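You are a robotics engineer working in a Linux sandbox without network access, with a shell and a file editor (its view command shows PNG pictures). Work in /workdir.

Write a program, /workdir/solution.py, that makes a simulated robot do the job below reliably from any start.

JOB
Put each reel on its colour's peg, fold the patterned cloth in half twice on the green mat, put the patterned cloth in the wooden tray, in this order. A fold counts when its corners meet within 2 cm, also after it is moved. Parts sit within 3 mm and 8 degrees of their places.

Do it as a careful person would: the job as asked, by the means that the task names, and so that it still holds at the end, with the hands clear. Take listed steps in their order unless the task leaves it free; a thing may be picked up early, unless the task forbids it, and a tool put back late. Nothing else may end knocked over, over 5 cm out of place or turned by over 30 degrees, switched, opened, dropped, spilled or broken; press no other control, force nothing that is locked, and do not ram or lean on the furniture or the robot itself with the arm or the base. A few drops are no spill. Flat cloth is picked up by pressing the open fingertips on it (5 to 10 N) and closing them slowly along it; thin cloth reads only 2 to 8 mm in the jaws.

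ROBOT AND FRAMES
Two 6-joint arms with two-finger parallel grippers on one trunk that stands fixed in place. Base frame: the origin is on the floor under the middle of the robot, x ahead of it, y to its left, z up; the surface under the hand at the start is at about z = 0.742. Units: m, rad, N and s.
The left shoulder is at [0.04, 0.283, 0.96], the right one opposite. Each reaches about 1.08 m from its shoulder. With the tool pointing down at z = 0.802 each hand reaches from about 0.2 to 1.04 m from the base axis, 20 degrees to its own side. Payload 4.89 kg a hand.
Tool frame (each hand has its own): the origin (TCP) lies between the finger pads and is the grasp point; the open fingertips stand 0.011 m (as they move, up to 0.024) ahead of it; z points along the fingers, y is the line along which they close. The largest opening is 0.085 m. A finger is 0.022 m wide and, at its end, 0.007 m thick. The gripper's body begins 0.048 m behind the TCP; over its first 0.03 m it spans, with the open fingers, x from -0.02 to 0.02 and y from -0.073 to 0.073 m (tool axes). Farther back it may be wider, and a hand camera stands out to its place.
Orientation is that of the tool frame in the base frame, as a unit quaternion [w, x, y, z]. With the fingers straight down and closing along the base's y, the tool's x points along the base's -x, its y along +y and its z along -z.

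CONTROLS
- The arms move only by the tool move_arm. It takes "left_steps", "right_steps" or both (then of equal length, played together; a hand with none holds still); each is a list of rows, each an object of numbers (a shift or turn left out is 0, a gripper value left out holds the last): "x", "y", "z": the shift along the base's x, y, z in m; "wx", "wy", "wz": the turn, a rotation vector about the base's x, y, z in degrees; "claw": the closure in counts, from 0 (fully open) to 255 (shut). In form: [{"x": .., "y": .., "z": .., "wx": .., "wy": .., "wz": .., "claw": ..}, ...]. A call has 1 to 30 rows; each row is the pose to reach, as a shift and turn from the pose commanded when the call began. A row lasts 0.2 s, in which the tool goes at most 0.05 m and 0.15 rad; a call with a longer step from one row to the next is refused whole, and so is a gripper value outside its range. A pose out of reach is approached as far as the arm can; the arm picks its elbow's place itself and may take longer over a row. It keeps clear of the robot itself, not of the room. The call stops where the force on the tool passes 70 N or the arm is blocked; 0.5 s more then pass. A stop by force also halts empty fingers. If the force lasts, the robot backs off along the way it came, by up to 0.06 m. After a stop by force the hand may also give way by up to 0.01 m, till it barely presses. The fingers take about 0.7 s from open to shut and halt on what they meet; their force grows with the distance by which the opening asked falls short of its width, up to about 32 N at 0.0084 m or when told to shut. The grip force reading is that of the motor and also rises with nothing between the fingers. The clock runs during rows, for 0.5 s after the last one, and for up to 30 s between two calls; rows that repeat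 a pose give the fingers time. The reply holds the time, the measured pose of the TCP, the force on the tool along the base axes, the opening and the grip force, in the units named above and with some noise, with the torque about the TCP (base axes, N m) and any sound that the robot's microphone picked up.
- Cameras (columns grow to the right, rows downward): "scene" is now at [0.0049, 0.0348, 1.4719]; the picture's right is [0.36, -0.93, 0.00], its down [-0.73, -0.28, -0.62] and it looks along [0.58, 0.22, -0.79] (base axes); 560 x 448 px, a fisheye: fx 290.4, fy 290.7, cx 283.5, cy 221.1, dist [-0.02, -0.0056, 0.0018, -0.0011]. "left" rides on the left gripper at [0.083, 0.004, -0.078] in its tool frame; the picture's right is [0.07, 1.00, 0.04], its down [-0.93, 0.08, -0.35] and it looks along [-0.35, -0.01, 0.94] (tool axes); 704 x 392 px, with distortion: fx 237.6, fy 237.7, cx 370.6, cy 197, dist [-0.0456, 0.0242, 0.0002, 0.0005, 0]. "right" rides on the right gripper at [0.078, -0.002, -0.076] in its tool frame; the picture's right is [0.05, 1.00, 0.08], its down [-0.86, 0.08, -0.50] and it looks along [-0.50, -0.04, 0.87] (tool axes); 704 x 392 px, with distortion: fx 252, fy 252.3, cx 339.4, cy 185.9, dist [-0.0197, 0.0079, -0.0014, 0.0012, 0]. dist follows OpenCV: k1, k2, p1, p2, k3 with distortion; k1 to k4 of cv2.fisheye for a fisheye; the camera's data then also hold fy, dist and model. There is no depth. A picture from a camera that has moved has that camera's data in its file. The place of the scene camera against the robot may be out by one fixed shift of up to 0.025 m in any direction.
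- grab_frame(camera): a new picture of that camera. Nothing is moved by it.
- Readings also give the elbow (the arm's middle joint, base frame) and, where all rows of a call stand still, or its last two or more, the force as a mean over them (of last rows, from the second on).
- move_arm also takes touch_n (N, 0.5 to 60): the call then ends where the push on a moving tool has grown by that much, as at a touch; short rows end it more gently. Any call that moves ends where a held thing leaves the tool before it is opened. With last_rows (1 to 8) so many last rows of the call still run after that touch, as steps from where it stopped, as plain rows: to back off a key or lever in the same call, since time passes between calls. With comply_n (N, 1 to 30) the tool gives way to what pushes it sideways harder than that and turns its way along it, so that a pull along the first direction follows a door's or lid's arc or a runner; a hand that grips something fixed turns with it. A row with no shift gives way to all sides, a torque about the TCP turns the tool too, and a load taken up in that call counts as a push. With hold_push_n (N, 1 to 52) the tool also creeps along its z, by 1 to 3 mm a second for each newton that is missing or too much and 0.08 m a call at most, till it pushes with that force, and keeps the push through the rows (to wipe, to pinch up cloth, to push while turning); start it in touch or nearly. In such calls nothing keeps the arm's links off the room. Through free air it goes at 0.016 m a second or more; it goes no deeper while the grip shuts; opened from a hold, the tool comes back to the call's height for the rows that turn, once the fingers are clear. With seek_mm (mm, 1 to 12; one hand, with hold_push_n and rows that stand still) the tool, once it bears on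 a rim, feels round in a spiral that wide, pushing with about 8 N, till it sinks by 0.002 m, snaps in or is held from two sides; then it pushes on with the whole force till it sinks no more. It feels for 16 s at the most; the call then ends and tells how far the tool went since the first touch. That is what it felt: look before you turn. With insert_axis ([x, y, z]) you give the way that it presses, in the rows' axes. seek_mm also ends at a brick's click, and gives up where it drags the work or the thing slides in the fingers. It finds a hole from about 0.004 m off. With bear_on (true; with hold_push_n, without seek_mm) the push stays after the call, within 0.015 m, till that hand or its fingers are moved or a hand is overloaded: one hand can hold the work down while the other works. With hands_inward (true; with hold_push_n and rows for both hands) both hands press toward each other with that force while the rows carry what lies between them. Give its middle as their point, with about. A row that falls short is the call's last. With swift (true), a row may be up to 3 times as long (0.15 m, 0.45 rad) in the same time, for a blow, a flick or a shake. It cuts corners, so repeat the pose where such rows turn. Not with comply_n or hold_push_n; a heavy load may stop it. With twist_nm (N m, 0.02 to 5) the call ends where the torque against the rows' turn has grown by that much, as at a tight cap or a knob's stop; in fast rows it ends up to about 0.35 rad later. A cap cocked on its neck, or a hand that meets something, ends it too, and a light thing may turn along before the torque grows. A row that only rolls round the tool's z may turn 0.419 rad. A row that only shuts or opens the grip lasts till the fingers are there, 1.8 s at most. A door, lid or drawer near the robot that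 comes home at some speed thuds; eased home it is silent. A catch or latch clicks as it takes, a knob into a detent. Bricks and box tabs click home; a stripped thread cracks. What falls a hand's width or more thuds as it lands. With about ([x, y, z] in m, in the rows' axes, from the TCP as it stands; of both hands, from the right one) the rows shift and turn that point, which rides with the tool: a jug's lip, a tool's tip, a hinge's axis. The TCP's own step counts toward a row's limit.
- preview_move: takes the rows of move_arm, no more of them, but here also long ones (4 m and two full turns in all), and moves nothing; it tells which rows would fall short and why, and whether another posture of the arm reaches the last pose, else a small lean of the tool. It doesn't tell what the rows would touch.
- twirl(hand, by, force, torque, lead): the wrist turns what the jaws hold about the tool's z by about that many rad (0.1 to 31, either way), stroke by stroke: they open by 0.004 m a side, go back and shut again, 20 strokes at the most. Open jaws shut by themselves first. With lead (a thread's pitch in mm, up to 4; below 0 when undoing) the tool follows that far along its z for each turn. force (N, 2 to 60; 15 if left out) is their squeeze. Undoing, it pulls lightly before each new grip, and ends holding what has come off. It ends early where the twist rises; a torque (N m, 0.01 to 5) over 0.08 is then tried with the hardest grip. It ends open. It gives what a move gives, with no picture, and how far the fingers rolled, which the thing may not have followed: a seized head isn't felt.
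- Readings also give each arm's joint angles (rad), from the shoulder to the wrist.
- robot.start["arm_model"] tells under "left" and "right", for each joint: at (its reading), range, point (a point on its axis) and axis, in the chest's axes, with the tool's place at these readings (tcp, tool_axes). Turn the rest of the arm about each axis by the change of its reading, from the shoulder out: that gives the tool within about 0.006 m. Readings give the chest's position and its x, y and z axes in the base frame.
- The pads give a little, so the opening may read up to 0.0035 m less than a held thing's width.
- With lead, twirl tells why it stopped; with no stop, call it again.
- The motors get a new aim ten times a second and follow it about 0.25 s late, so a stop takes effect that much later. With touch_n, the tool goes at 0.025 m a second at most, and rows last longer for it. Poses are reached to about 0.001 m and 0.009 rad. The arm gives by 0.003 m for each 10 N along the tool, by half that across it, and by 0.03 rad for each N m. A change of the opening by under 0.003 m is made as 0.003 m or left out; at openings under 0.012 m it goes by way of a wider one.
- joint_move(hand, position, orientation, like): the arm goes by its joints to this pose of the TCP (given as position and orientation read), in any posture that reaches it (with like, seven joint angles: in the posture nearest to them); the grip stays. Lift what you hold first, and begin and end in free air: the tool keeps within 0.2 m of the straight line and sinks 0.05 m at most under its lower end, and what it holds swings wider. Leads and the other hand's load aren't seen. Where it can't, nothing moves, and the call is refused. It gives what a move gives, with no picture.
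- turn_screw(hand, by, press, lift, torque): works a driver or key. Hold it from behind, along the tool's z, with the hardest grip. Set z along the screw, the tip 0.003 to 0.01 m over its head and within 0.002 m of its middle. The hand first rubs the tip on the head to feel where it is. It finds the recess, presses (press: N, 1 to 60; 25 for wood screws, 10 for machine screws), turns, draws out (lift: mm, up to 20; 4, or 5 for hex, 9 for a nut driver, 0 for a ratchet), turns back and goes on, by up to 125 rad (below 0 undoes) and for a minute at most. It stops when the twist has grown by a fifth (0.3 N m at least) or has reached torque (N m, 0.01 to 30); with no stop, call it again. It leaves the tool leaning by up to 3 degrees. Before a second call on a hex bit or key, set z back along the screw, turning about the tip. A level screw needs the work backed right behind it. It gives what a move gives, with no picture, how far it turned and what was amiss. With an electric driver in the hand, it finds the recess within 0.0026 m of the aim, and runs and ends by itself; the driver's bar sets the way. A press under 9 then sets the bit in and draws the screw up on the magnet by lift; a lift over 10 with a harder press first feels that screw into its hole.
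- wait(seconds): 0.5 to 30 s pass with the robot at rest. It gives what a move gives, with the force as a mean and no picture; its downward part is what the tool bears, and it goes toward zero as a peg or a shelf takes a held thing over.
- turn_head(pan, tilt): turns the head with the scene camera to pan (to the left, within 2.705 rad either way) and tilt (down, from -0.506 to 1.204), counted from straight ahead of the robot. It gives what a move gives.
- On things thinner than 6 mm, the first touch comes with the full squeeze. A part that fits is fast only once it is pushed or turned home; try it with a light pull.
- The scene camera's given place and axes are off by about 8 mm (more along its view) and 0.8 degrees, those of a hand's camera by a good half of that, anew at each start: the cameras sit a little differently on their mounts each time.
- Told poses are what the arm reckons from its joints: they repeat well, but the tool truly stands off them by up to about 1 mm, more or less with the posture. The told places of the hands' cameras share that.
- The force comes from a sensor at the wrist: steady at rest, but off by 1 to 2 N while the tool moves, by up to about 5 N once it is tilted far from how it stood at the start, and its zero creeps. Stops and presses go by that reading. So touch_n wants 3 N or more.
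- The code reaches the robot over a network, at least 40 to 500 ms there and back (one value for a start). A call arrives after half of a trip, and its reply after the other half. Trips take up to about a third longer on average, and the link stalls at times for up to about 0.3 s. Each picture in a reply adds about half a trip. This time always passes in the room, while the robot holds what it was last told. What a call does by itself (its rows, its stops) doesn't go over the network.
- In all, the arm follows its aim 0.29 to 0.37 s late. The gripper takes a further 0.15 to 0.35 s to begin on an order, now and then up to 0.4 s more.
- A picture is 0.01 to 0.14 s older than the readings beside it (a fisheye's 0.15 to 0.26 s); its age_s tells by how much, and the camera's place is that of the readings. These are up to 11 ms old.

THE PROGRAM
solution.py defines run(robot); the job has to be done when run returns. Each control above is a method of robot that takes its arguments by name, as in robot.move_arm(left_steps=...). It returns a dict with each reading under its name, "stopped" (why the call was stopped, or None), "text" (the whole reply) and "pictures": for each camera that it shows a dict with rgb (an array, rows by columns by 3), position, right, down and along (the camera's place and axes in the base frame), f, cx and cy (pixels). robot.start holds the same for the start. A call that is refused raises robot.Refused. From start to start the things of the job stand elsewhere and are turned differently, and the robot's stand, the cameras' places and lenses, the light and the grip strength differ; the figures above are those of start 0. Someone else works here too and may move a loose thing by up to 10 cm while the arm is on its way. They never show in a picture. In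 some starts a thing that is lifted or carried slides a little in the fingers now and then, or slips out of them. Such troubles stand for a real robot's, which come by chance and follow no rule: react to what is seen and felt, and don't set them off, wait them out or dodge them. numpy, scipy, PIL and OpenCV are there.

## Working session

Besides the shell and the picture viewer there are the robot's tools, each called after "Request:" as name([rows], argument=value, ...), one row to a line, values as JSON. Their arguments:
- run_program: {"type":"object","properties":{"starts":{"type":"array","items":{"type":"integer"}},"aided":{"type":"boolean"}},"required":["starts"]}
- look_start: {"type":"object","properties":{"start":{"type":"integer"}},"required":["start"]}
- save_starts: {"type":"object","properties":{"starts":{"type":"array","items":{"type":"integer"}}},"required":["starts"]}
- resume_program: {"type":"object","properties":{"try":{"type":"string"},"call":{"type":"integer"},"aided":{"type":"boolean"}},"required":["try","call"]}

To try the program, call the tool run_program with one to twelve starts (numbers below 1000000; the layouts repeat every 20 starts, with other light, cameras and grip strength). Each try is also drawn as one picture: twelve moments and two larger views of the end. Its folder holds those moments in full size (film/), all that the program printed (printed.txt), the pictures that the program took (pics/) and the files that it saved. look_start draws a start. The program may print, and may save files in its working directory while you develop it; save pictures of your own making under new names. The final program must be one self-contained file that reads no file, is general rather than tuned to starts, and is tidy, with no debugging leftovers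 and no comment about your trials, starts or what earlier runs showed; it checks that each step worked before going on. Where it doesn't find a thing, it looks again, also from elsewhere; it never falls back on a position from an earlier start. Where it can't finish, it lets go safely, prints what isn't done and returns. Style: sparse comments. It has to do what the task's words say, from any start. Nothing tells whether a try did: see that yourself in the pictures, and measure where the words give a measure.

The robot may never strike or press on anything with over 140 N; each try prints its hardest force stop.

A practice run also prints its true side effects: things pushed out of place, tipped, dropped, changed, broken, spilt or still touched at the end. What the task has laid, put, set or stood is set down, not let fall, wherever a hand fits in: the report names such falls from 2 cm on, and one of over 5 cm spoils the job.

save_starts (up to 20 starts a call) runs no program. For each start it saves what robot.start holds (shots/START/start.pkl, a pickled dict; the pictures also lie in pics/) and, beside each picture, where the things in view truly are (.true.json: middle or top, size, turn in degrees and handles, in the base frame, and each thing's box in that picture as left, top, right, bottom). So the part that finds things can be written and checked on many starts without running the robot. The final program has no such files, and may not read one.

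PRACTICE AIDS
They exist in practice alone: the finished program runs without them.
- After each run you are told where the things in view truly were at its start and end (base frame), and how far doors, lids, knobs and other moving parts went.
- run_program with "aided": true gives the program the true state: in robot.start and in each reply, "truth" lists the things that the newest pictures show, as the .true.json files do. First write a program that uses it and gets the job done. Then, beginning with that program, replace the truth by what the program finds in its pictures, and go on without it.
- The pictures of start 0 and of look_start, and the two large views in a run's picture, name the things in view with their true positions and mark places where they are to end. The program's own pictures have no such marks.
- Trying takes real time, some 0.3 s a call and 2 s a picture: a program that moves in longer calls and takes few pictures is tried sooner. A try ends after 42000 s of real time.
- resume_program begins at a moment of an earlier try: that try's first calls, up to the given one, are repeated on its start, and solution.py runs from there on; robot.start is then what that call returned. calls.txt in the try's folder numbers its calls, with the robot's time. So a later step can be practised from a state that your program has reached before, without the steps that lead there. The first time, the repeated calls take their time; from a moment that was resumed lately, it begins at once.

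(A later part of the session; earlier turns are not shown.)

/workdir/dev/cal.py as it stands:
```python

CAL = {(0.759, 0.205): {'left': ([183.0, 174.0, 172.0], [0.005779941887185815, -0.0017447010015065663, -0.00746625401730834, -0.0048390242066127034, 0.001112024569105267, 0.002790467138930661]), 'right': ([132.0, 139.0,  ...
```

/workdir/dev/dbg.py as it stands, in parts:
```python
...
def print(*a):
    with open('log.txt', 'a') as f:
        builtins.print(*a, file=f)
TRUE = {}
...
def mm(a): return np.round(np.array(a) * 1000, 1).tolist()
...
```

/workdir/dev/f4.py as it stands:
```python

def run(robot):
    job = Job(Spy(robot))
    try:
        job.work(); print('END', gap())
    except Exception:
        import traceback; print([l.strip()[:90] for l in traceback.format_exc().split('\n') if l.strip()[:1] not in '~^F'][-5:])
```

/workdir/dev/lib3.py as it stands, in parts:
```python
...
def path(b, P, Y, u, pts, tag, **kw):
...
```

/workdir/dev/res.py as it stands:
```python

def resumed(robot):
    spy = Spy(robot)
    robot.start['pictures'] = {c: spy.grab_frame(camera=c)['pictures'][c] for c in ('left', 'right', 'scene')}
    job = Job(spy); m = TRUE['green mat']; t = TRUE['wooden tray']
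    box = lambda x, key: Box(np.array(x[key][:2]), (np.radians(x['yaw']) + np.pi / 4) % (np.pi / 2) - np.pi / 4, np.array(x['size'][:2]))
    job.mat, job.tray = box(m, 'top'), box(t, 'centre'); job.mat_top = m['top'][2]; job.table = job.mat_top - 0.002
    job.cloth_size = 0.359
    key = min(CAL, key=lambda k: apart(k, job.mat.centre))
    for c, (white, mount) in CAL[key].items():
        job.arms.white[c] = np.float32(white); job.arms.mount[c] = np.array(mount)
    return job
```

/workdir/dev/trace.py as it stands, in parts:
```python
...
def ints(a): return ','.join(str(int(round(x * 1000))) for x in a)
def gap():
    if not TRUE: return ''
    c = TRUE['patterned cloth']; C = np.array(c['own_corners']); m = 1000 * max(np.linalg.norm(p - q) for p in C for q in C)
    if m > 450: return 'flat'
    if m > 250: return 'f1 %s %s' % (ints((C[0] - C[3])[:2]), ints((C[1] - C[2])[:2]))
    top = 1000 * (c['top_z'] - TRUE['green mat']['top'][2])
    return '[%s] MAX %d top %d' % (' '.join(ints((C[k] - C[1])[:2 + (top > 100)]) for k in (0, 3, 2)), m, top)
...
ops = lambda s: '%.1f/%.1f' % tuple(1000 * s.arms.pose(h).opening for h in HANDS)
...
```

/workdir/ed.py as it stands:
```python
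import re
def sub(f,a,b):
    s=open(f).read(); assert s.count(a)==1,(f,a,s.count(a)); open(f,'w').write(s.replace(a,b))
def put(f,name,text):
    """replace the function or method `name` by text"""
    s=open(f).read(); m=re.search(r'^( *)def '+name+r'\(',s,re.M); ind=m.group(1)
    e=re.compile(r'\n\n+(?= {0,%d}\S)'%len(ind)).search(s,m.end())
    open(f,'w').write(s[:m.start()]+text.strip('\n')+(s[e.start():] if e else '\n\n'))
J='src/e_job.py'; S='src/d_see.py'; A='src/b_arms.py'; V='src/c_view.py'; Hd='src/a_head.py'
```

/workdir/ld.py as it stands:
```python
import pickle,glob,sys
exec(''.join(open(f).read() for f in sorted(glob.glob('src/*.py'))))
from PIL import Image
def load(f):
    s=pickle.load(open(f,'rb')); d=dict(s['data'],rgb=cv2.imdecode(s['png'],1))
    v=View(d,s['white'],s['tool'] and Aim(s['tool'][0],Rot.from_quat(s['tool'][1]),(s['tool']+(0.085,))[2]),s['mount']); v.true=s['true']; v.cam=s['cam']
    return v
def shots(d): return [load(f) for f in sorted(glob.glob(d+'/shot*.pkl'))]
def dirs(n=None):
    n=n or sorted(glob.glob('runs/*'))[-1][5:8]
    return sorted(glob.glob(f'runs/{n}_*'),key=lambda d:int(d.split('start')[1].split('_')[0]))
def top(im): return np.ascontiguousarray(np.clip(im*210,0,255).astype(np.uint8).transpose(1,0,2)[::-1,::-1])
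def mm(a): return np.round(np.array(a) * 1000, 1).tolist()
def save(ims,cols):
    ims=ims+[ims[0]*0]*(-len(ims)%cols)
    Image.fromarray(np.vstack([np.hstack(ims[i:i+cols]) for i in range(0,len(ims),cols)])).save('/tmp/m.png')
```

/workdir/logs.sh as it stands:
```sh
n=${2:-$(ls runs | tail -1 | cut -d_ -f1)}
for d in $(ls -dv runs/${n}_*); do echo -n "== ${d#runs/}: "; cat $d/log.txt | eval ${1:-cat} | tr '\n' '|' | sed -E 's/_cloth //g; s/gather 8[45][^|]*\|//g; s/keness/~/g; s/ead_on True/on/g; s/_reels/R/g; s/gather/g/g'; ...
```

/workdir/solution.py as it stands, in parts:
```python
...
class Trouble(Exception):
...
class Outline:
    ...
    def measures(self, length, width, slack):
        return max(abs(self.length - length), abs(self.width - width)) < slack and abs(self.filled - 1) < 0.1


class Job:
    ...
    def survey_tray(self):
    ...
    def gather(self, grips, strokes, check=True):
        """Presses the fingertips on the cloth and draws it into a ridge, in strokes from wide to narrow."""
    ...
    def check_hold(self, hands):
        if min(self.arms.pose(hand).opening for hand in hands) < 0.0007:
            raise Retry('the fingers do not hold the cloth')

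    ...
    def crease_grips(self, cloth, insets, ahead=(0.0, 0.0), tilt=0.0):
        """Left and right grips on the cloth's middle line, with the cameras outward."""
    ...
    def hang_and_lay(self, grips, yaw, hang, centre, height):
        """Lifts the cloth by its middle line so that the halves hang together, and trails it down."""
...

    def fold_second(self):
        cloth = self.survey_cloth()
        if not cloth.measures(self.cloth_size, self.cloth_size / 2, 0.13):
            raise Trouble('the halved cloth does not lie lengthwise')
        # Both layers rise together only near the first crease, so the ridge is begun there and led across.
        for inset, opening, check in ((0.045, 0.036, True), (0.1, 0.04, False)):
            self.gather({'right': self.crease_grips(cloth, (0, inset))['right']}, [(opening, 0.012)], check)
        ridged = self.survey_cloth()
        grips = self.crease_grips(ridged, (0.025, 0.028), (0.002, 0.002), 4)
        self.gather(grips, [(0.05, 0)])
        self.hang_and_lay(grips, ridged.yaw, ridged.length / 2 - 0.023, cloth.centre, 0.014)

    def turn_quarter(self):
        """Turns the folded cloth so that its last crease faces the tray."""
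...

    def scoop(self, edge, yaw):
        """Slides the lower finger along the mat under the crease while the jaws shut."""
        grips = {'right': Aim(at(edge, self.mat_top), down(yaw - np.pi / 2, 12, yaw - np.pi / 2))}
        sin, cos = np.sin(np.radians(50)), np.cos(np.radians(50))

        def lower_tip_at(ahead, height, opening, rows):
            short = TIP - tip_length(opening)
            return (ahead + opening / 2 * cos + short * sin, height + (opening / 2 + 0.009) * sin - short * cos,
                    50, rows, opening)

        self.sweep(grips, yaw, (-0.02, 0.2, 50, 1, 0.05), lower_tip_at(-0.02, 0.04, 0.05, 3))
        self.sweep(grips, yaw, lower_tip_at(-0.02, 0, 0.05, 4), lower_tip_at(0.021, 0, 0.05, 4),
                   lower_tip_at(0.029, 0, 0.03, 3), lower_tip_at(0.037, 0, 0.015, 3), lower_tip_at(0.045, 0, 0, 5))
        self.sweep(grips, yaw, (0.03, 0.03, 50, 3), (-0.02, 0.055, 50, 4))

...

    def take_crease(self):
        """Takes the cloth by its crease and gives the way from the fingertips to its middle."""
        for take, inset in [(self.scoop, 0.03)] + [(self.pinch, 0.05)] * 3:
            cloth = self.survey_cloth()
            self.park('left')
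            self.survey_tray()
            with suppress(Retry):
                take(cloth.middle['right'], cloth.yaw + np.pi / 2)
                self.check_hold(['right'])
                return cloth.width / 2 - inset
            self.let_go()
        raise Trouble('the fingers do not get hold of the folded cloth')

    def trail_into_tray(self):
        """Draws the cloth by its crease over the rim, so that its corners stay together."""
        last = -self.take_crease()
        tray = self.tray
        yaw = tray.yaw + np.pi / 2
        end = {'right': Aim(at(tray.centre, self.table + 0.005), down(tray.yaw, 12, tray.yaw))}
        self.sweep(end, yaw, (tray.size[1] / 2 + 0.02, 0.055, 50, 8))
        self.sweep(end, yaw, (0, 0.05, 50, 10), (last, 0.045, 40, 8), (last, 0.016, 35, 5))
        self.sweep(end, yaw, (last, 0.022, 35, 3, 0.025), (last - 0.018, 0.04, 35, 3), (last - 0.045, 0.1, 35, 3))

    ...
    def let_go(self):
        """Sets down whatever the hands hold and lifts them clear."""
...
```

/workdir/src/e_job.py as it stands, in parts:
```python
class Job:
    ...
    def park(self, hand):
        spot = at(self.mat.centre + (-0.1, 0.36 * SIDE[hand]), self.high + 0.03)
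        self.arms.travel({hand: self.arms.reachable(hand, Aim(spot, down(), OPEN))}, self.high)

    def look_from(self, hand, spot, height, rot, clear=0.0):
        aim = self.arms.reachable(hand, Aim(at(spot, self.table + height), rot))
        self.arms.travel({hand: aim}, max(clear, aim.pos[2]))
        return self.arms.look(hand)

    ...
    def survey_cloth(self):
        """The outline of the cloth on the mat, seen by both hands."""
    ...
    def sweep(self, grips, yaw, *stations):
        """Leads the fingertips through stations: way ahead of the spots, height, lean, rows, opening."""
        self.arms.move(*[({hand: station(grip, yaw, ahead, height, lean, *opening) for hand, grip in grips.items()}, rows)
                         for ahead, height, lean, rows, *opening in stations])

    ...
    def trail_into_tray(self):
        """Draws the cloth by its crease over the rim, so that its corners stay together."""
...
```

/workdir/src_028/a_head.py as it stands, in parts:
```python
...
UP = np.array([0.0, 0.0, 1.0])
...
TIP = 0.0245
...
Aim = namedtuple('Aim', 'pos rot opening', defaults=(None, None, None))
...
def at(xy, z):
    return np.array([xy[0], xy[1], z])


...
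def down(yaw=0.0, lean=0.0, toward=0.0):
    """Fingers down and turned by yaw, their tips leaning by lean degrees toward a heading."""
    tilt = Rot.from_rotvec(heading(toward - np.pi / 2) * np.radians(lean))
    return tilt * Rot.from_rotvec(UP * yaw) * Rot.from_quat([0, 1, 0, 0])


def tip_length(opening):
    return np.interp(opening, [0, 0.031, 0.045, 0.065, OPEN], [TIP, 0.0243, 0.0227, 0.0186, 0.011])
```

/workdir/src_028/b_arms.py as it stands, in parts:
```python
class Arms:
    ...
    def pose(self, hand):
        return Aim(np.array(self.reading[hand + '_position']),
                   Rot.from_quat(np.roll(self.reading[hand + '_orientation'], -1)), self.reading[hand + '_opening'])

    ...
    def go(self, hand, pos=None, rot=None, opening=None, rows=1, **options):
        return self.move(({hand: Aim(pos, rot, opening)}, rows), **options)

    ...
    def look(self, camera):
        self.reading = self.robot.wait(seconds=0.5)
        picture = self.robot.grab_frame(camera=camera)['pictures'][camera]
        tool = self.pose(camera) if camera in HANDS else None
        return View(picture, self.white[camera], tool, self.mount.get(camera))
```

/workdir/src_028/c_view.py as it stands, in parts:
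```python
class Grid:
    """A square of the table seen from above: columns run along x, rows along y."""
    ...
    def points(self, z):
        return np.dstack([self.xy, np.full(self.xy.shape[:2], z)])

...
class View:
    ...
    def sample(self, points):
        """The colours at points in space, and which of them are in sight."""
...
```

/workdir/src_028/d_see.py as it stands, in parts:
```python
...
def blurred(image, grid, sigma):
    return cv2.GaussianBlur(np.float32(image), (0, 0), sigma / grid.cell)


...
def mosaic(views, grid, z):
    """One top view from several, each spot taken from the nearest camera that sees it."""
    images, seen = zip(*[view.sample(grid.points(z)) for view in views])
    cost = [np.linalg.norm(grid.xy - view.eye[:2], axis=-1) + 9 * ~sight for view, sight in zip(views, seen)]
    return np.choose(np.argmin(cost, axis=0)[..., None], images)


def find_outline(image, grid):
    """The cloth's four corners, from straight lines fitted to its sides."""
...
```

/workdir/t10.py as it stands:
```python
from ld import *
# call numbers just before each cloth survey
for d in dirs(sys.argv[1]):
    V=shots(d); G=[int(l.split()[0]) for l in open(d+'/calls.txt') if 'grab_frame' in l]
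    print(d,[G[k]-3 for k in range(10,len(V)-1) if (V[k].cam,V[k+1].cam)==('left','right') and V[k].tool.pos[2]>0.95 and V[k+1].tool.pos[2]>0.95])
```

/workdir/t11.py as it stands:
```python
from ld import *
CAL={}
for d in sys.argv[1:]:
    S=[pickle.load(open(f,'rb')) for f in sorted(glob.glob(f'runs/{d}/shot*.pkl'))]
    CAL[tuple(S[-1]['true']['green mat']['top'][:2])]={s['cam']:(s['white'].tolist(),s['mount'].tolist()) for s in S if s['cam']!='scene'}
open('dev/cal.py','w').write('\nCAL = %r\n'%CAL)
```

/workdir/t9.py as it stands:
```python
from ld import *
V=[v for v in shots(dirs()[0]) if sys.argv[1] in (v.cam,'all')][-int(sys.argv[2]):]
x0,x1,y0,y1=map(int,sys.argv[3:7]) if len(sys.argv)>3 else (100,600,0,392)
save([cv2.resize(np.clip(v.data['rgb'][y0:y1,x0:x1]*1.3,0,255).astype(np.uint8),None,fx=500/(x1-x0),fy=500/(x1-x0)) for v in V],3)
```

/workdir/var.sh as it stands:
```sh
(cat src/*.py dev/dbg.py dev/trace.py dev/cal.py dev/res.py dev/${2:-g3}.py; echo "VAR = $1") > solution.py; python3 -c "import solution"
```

View /tmp/m.png

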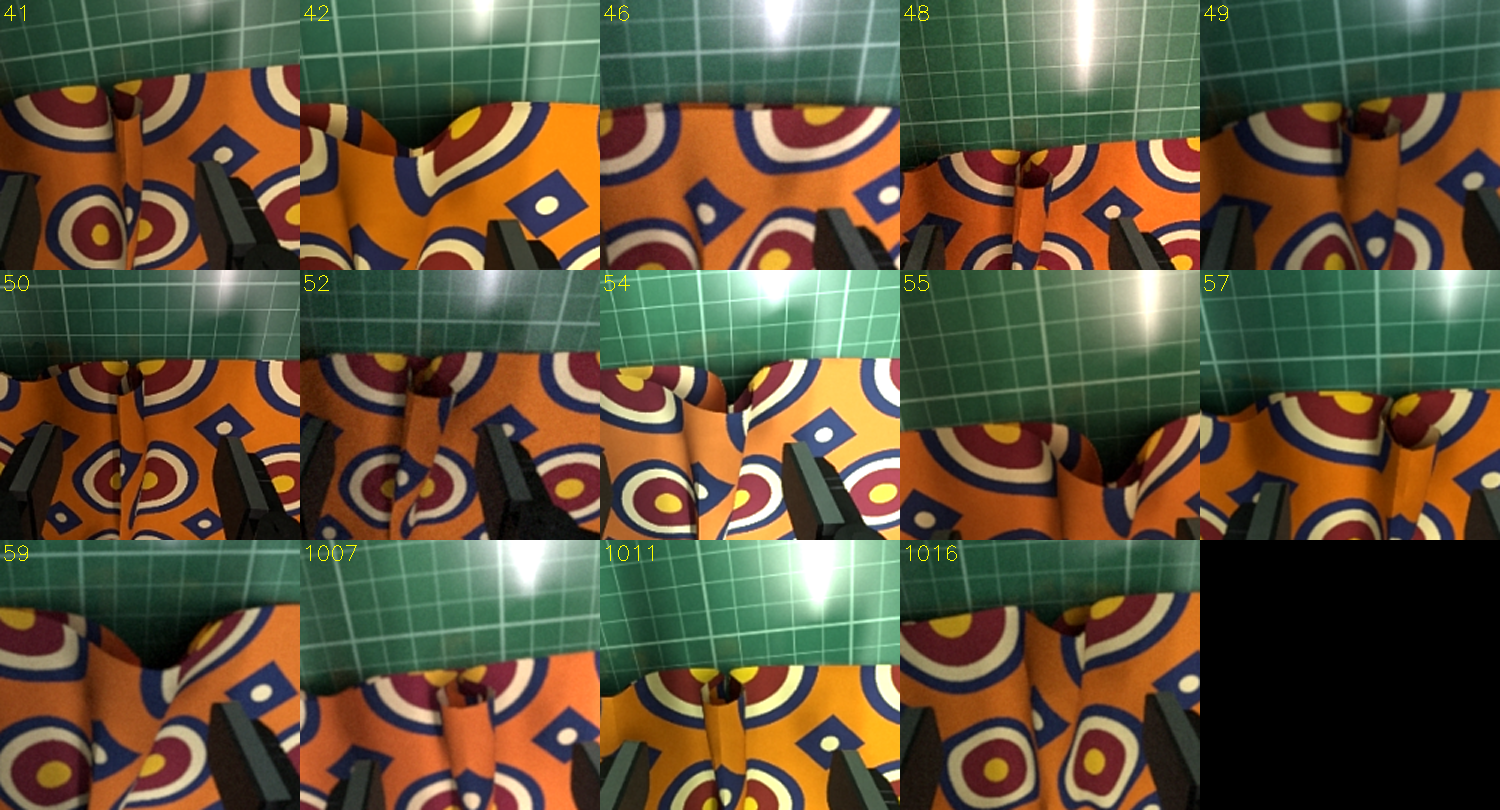

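```bash
cd /workdir && cat > t13.py <<'E'
from ld import *
ims=[]
for d in sys.argv[1:]:
    V=shots('runs/'+d.replace(':','_start'))
    P=[V[k:k+2] for k in range(10,len(V)-2) if (V[k].cam,V[k+1].cam,V[k+2].cam)==('left','right','right') and V[k+2].tool.pos[2]>0.95]
    p=P[0]; z=p[0].true['green mat']['top'][2]
    c=(p[0].tool.pos+p[1].tool.pos)/2; g=Grid(c,0.36,0.0015); o=find_outline(mosaic(p,g,z+0.005),g)
    g=Grid(o.centre,0.11,0.001); hs=np.arange(0,0.036,0.001); cost=[]
    for h in hs:
        a,b=[v.sample(g.points(z+h))[0] for v in p]
        a,b=[x/(x.sum(-1,keepdims=True)+0.15) for x in (a,b)]
        cost.append(blurred(np.abs(a-b).sum(-1),g,0.005))
    H=hs[np.argmin(cost,0)]
    im=cv2.applyColorMap(np.uint8(np.clip(H/0.03,0,1)*255),cv2.COLORMAP_JET)[...,::-1]/210
    a=top(p[1].sample(g.points(z+0.005))[0]); cv2.putText(a,d,(2,14),0,0.5,(255,255,0))
    ims.append(np.vstack([a,top(im)]))
save(ims,7)
E
python3 t13.py 039:1016 042:1103 042:1114 042:22 042:1101 042:1102 042:1105 042:1108 042:1112 039:1007 039:1011 024:49 024:59 024:54
```

```text
(no output)
```

View /tmp/m.png

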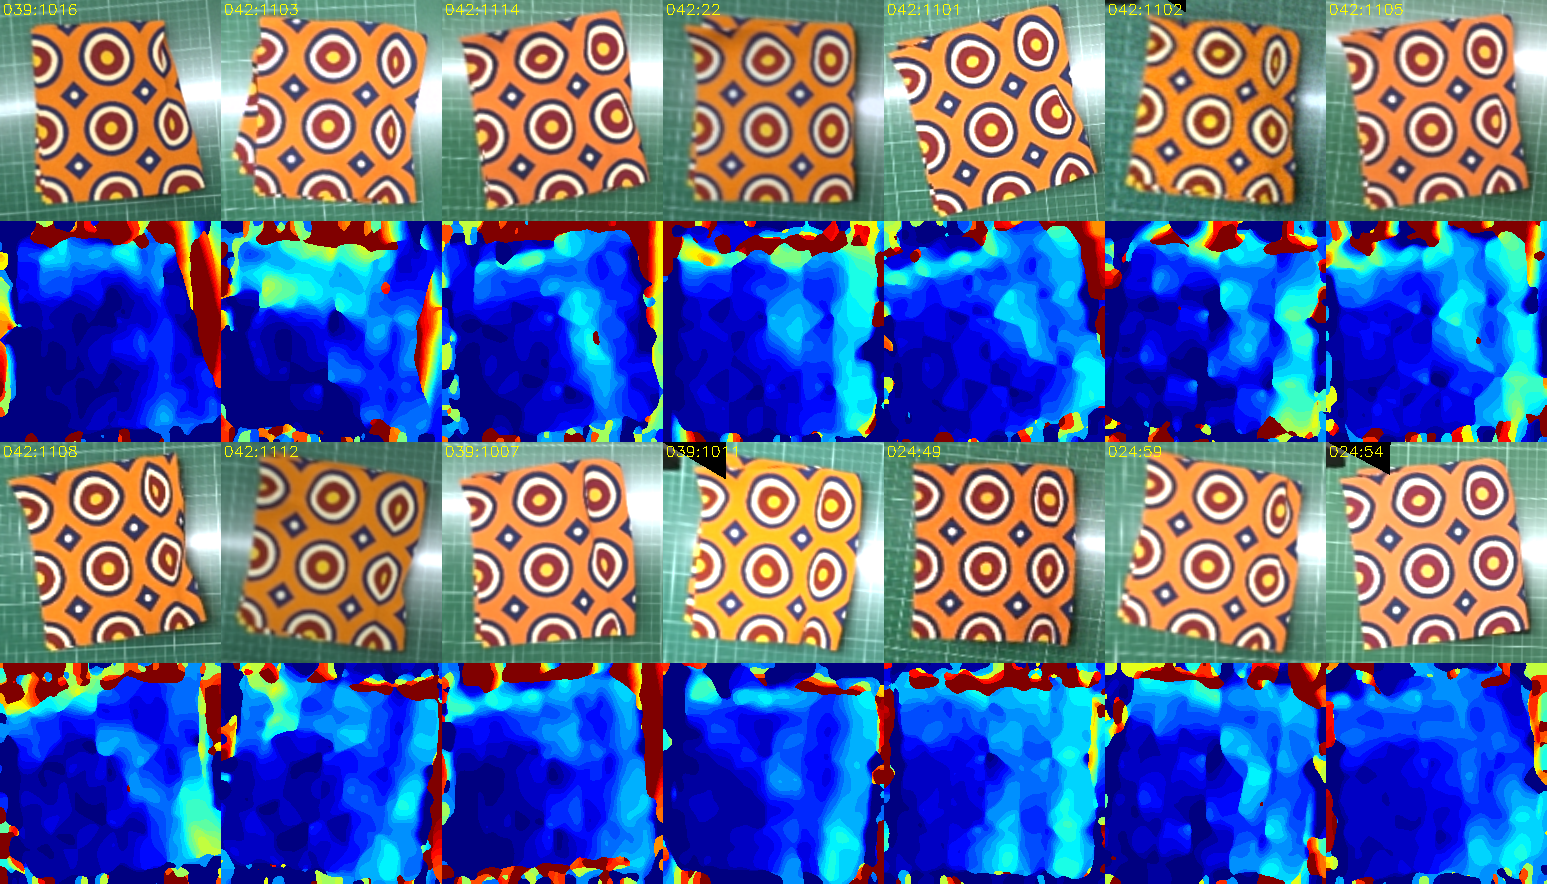

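```bash
cd /workdir && python3 t10.py 042 | grep -E "1114|1103" ; python3 t11.py 039_start1007 039_start1011 039_start1016 042_start1114 042_start1103; cat > dev/g4.py <<'E'

def tip(ahead, height, lean, opening, rows):
    sin, cos, short = np.sin(np.radians(lean)), np.cos(np.radians(lean)), TIP - tip_length(opening)
    return (ahead + opening / 2 * cos + short * sin, height + (opening / 2 + 0.007) * sin - short * cos, lean, rows, opening)

def rise(job, edge, yaw, path, cam='right'):
    arms = job.arms; lean, wide = path[0][2:4]
    grips = {'right': Aim(at(edge, job.mat_top), down(yaw - np.pi / 2))}
    job.sweep(grips, yaw, tip(-0.015, 0.1, lean, wide, 1), tip(-0.015, 0.008, lean, wide, 3))
    z = arms.aim['right'].pos[2]
    arms.go('right', arms.aim['right'].pos - UP * 0.02, rows=8, touch_n=3)
    h = arms.pose('right').pos[2] - z + 0.008
    print('touch', mm(h), arms.reading['right_wrist_force'])
    grips = {'right': Aim(at(edge, job.mat_top + h), down(yaw - np.pi / 2))}
    c0 = np.array(TRUE['patterned cloth']['own_corners'][1])
    for st in path:
        job.sweep(grips, yaw, tip(*st)); arms.look(cam)
        print(arms.reading['right_wrist_force'][2], ints((TRUE['patterned cloth']['own_corners'][1] - c0)[:2]), gap()[-6:])
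    job.sweep(grips, yaw, (st[0] - 0.015, 0.04, 50, 3), (st[0] - 0.065, 0.055, 50, 4)); arms.look(cam)
    print('up', ops(job), gap())

def run(robot):
    job = resumed(robot); arms = job.arms
    cloth = job.survey_cloth(); job.park('left')
    rise(job, cloth.middle['right'], cloth.yaw + np.pi / 2, VAR)
E
bash var.sh "[(0.012, 0, 12, 0.065, 5), (0.027, 0.012, 22, 0.065, 4), (0.042, 0.02, 45, 0.065, 4), (0.055, 0.025, 65, 0.045, 4), (0.075, 0.025, 65, 0.015, 4), (0.08, 0.025, 65, 0, 5)]" g4
```

```text
runs/042_start1103 [118, 137, 149, 164, 180, 192, 209]
runs/042_start1114 [118, 137, 149, 164, 180, 192, 209]
```

Request:
resume_program(try="042_start1114", call=192, aided=true)

```text
start 1114: the program ran to its end; ended at 433 s after 32 calls; force stops 0; side effects: none; picture: runs/043_start1114/film.png
truly, at the start (base frame, m): blue thread reel middle [0.665, -0.45, 0.759], turned 54.0 degrees; yellow thread reel middle [0.75, -0.246, 0.759], turned -2.0 degrees; red thread reel middle [0.747, -0.363, 0.759], turned -70.0 degrees; patterned cloth middle [0.871, 0.029, 0.739], its own corners [[1.057, -0.144, 0.739], [1.046, 0.213, 0.739], [0.686, 0.203, 0.739], [0.697, -0.157, 0.739]], 100% lying open; green mat top [0.845, 0.058, 0.738], turned 88.0 degrees; order tray top [0.964, -0.324, 0.741], turned -82.0 degrees; reel holder middle [0.648, -0.324, 0.759], turned -87.0 degrees
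truly, at the end (base frame, m): blue thread reel middle [0.645, -0.263, 0.771], turned 42.0 degrees; yellow thread reel middle [0.648, -0.325, 0.771], turned -50.0 degrees; red thread reel middle [0.652, -0.386, 0.771], turned -122.0 degrees; patterned cloth middle [0.841, -0.016, 0.741], its own corners [[0.746, 0.054, 0.74], [0.748, 0.056, 0.739], [0.743, 0.056, 0.739], [0.749, 0.056, 0.739]], 23% lying open; green mat top [0.845, 0.058, 0.738], turned 88.0 degrees; order tray top [0.964, -0.324, 0.741], turned -82.0 degrees; wooden tray middle [0.964, -0.324, 0.75], turned -82.0 degrees; glue bottle middle [0.653, 0.46, 0.824], turned -117.0 degrees; reel holder middle [0.648, -0.324, 0.759], turned -87.0 degrees; teal t-shirt middle [0.845, 0.522, 0.762], its own corners (two of the hem, then the upper outer ends) [[0.862, 0.514, 0.737], [0.829, 0.573, 0.738], [0.809, 0.61, 0.742], [0.909, 0.447, 0.737]], the middle of its top edge [0.847, 0.637, 0.738], 24% lying open; spray bottle middle [1.039, 0.449, 0.871], turned -45.0 degrees
```

```bash
cd /workdir; bash logs.sh; python3 t9.py right 6 200 500 60 300
```

```text
== 043_start1114: 161,176,164,178 0.94 [-2,-5 1,-2 -4,0] MAX 5 top 22|touch -1.3 [0.3, 0.4, 0.5]|-0.4 0,1 top 21|-0.1 0,5 top 28|-0.2 0,5 top 37|0.0 0,5 top 35|0.7 0,5 top 20|0.7 0,5 top 19|up 85.3/0.0 [-2,-2 1,0 -5,0] MAX 6 top 19|
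```

View /tmp/m.png

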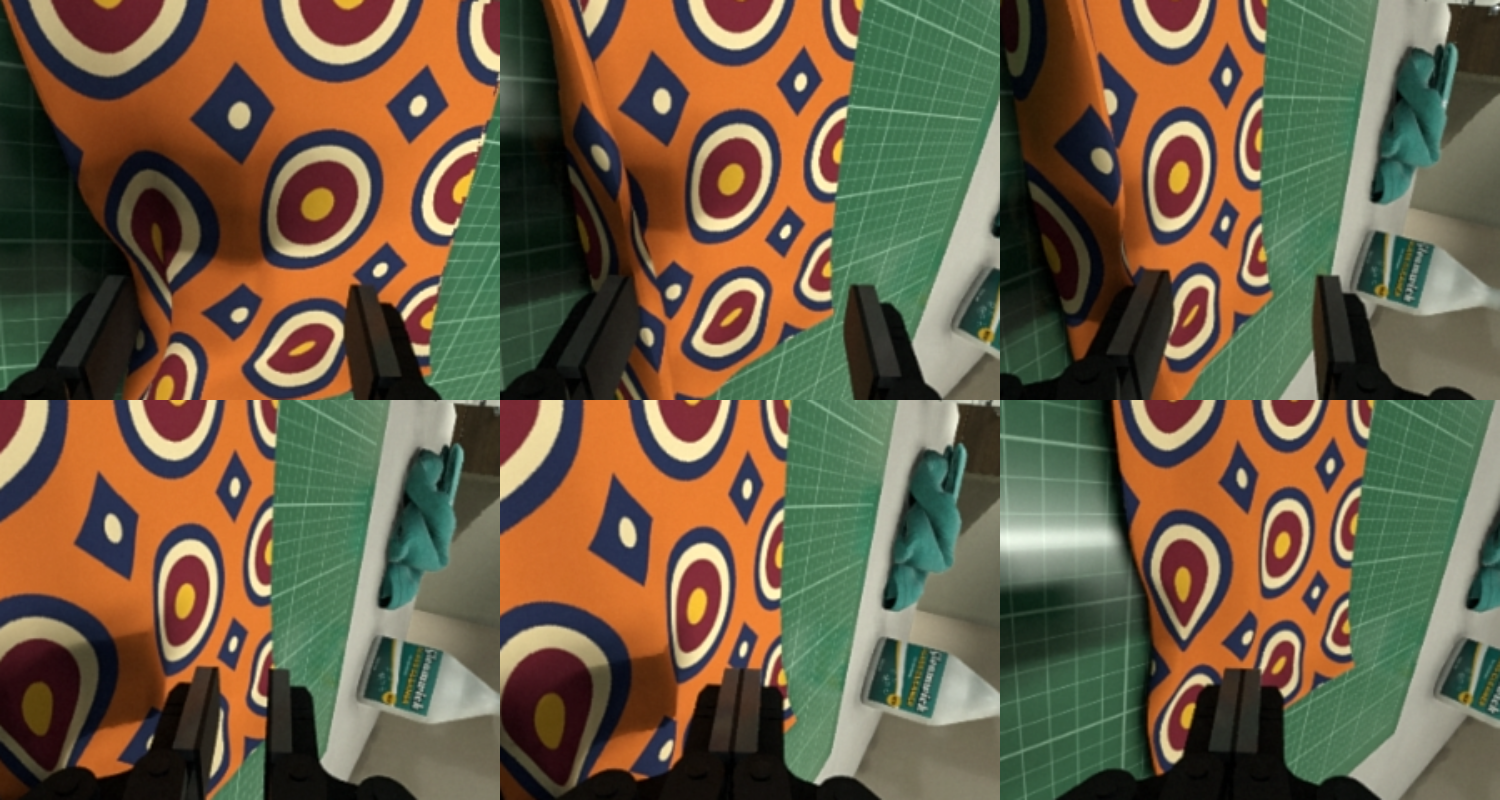

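```bash
cd /workdir && cat >> dev/g4.py <<'E'
    if arms.pose('right').opening > 0.0007:
        job.take_crease = lambda: cloth.width / 2 - 0.03
        job.trail_into_tray(); job.look_from('right', job.tray.centre + (0.03, 0), 0.2, down()); print('END', gap())
E
sed -i 's/(st\[0\] - 0.015, 0.04, 50, 3)/(st[0] - 0.01, 0.03, 25, 3)/' dev/g4.py; bash var.sh "[(0.012, 0, 12, 0.065, 5), (0.027, 0.01, 12, 0.05, 4), (0.035, 0.01, 12, 0.03, 3), (0.04, 0.01, 12, 0.013, 3), (0.042, 0.01, 12, 0, 5)]" g4
```

```text
(no output)
```

Request:
resume_program(try="042_start1114", call=192, aided=true)

```text
start 1114: the program ran to its end; ended at 447 s after 35 calls; force stops 0; side effects: none; picture: runs/044_start1114/film.png
truly, at the start (base frame, m): blue thread reel middle [0.665, -0.45, 0.759], turned 54.0 degrees; yellow thread reel middle [0.75, -0.246, 0.759], turned -2.0 degrees; red thread reel middle [0.747, -0.363, 0.759], turned -70.0 degrees; patterned cloth middle [0.871, 0.029, 0.739], its own corners [[1.057, -0.144, 0.739], [1.046, 0.213, 0.739], [0.686, 0.203, 0.739], [0.697, -0.157, 0.739]], 100% lying open; green mat top [0.845, 0.058, 0.738], turned 88.0 degrees; order tray top [0.964, -0.324, 0.741], turned -82.0 degrees; reel holder middle [0.648, -0.324, 0.759], turned -87.0 degrees
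truly, at the end (base frame, m): blue thread reel middle [0.645, -0.263, 0.771], turned 42.0 degrees; yellow thread reel middle [0.648, -0.325, 0.771], turned -50.0 degrees; red thread reel middle [0.652, -0.386, 0.771], turned -122.0 degrees; patterned cloth middle [0.968, -0.321, 0.743], its own corners [[0.884, -0.239, 0.743], [0.887, -0.233, 0.741], [0.881, -0.234, 0.741], [0.888, -0.238, 0.742]], 24% lying open; green mat top [0.845, 0.058, 0.738], turned 88.0 degrees; order tray top [0.964, -0.324, 0.741], turned -82.0 degrees; wooden tray middle [0.964, -0.324, 0.75], turned -82.0 degrees; glue bottle middle [0.653, 0.46, 0.824], turned -117.0 degrees; teal t-shirt middle [0.845, 0.522, 0.762], its own corners (two of the hem, then the upper outer ends) [[0.862, 0.514, 0.737], [0.829, 0.573, 0.738], [0.809, 0.61, 0.742], [0.909, 0.447, 0.737]], the middle of its top edge [0.847, 0.637, 0.738], 24% lying open; reel holder middle [0.648, -0.324, 0.759], turned -87.0 degrees; spray bottle middle [1.039, 0.449, 0.871], turned -45.0 degrees
```

```bash
cd /workdir; bash logs.sh; sed -i 's/,3)$/,4)/; s/500\/(x1-x0)/375\/(x1-x0)/g' t9.py; python3 t9.py right 7 200 500 60 300
```

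```text
== 044_start1114: 161,176,164,178 0.95 [-2,-5 1,-2 -4,0] MAX 5 top 22|touch -1.3 [0.2, 0.1, 0.3]|-0.3 0,1 top 21|-0.2 -2,11 top 20|0.0 -3,19 top 22|0.1 -3,23 top 20|0.5 -4,16 top 23|up 85.3/1.4 [-2,-6 1,-4 -5,-2] MAX 6 top 61|END [-3,-6 1,-5 -6,-1] MAX 8 top 21|
```

View /tmp/m.png

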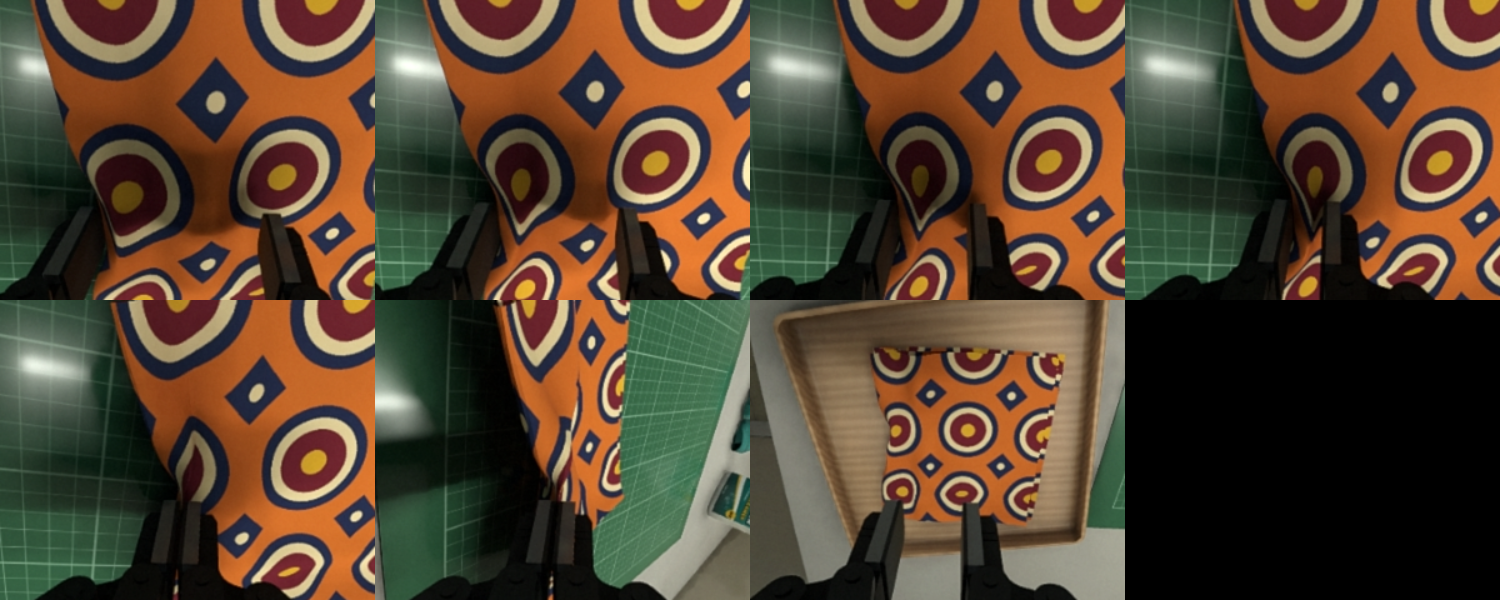

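```bash
cd /workdir && cat > /tmp/e.py <<'E'
from ed import *
put(J,'fold_second','''
    def fold_second(self):
        cloth = self.survey_cloth()
        if not cloth.measures(self.cloth_size, self.cloth_size / 2, 0.13):
            raise Trouble('the halved cloth does not lie lengthwise')
        # Both layers rise together only near the first crease, so the ridge is begun there and led across.
        self.gather({'right': self.crease_grips(cloth, (0, 0.045))['right']}, [(0.036, 0.012), (0.04, 0.012)])
        self.gather({'right': self.crease_grips(cloth, (0, 0.11))['right']}, [(0.045, 0.012)], check=False)
        ridged = self.survey_cloth()
        grips = self.crease_grips(ridged, (0.025, 0.028), (0.0005, 0.003), 4)
        self.gather(grips, [(0.05, 0)])
        self.hang_and_lay(grips, ridged.yaw, ridged.length / 2 - 0.023, cloth.centre, 0.014)
''')
put(J,'scoop','''
    def scoop(self, edge, yaw):
        """Slides the rear finger along the mat under a bulging crease while the jaws shut."""
        grips = {'right': Aim(at(edge, self.mat_top + 0.0015), down(yaw - np.pi / 2, 12, yaw - np.pi / 2))}
        self.sweep(grips, yaw, (-0.02, 0.2, 50, 1, 0.05), rear_tip(-0.02, 0.04, 50, 3, 0.05))
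        way = ((-0.02, 4, 0.05), (0.021, 4, 0.05), (0.029, 3, 0.03), (0.037, 3, 0.015), (0.045, 5, 0))
        self.sweep(grips, yaw, *[rear_tip(ahead, 0, 50, rows, opening) for ahead, rows, opening in way])
        self.sweep(grips, yaw, (0.03, 0.03, 50, 3), (-0.02, 0.055, 50, 4))
''')
put(J,'pinch','''
    def turn_up(self, edge, yaw):
        """Pushes a flat crease up like a hem with the rear finger's pad while the jaws shut."""
        arms = self.arms
        grips = {'right': Aim(at(edge, self.mat_top), down(yaw - np.pi / 2))}
        self.sweep(grips, yaw, rear_tip(-0.015, 0.1, 12, 1, 0.065), rear_tip(-0.015, 0.008, 12, 3, 0.065))
        hover = arms.aim['right'].pos
        arms.go('right', hover - UP * 0.02, rows=8, touch_n=3)
        level = arms.pose('right').pos[2] - hover[2] + 0.008
        way = ((0.012, 0, 5, 0.065), (0.027, 0.01, 4, 0.05), (0.035, 0.01, 3, 0.03), (0.04, 0.01, 3, 0.013),
               (0.042, 0.01, 5, 0))
        self.sweep(grips, yaw, *[rear_tip(ahead, level + rise, 12, rows, opening) for ahead, rise, rows, opening in way])
        self.sweep(grips, yaw, (0.03, 0.03, 25, 3), (-0.02, 0.055, 50, 4))
''')
put(J,'take_crease','''
    def take_crease(self):
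        """Takes the folded cloth by its last crease and gives its outline."""
        for take in (self.turn_up, self.scoop, self.turn_up, self.scoop):
            cloth = self.survey_cloth()
            self.park('left')
            self.survey_tray()
            with suppress(Retry):
                take(cloth.middle['right'], cloth.yaw + np.pi / 2)
                self.check_hold(['right'])
                return cloth
            self.let_go()
        raise Trouble('the fingers do not get hold of the folded cloth')
''')
sub(J,"last = -self.take_crease()","last = 0.025 - self.take_crease().width / 2")
sub(J,'''def run(robot):''','''def rear_tip(ahead, height, lean, rows, opening):
    """The station that puts the tip of the rear finger there while the jaws stand open."""
    sin, cos, short = np.sin(np.radians(lean)), np.cos(np.radians(lean)), TIP - tip_length(opening)
    return (ahead + opening / 2 * cos + short * sin, height + (opening / 2 + 0.007) * sin - short * cos,
            lean, rows, opening)


def run(robot):''')
E
PYTHONPATH=. python3 /tmp/e.py && sed -i "s/'pinch'/'turn_up'/" dev/trace.py && cat src/*.py dev/dbg.py dev/trace.py dev/f4.py > solution.py && python3 -c "import solution"
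```

```text
(no output)
```

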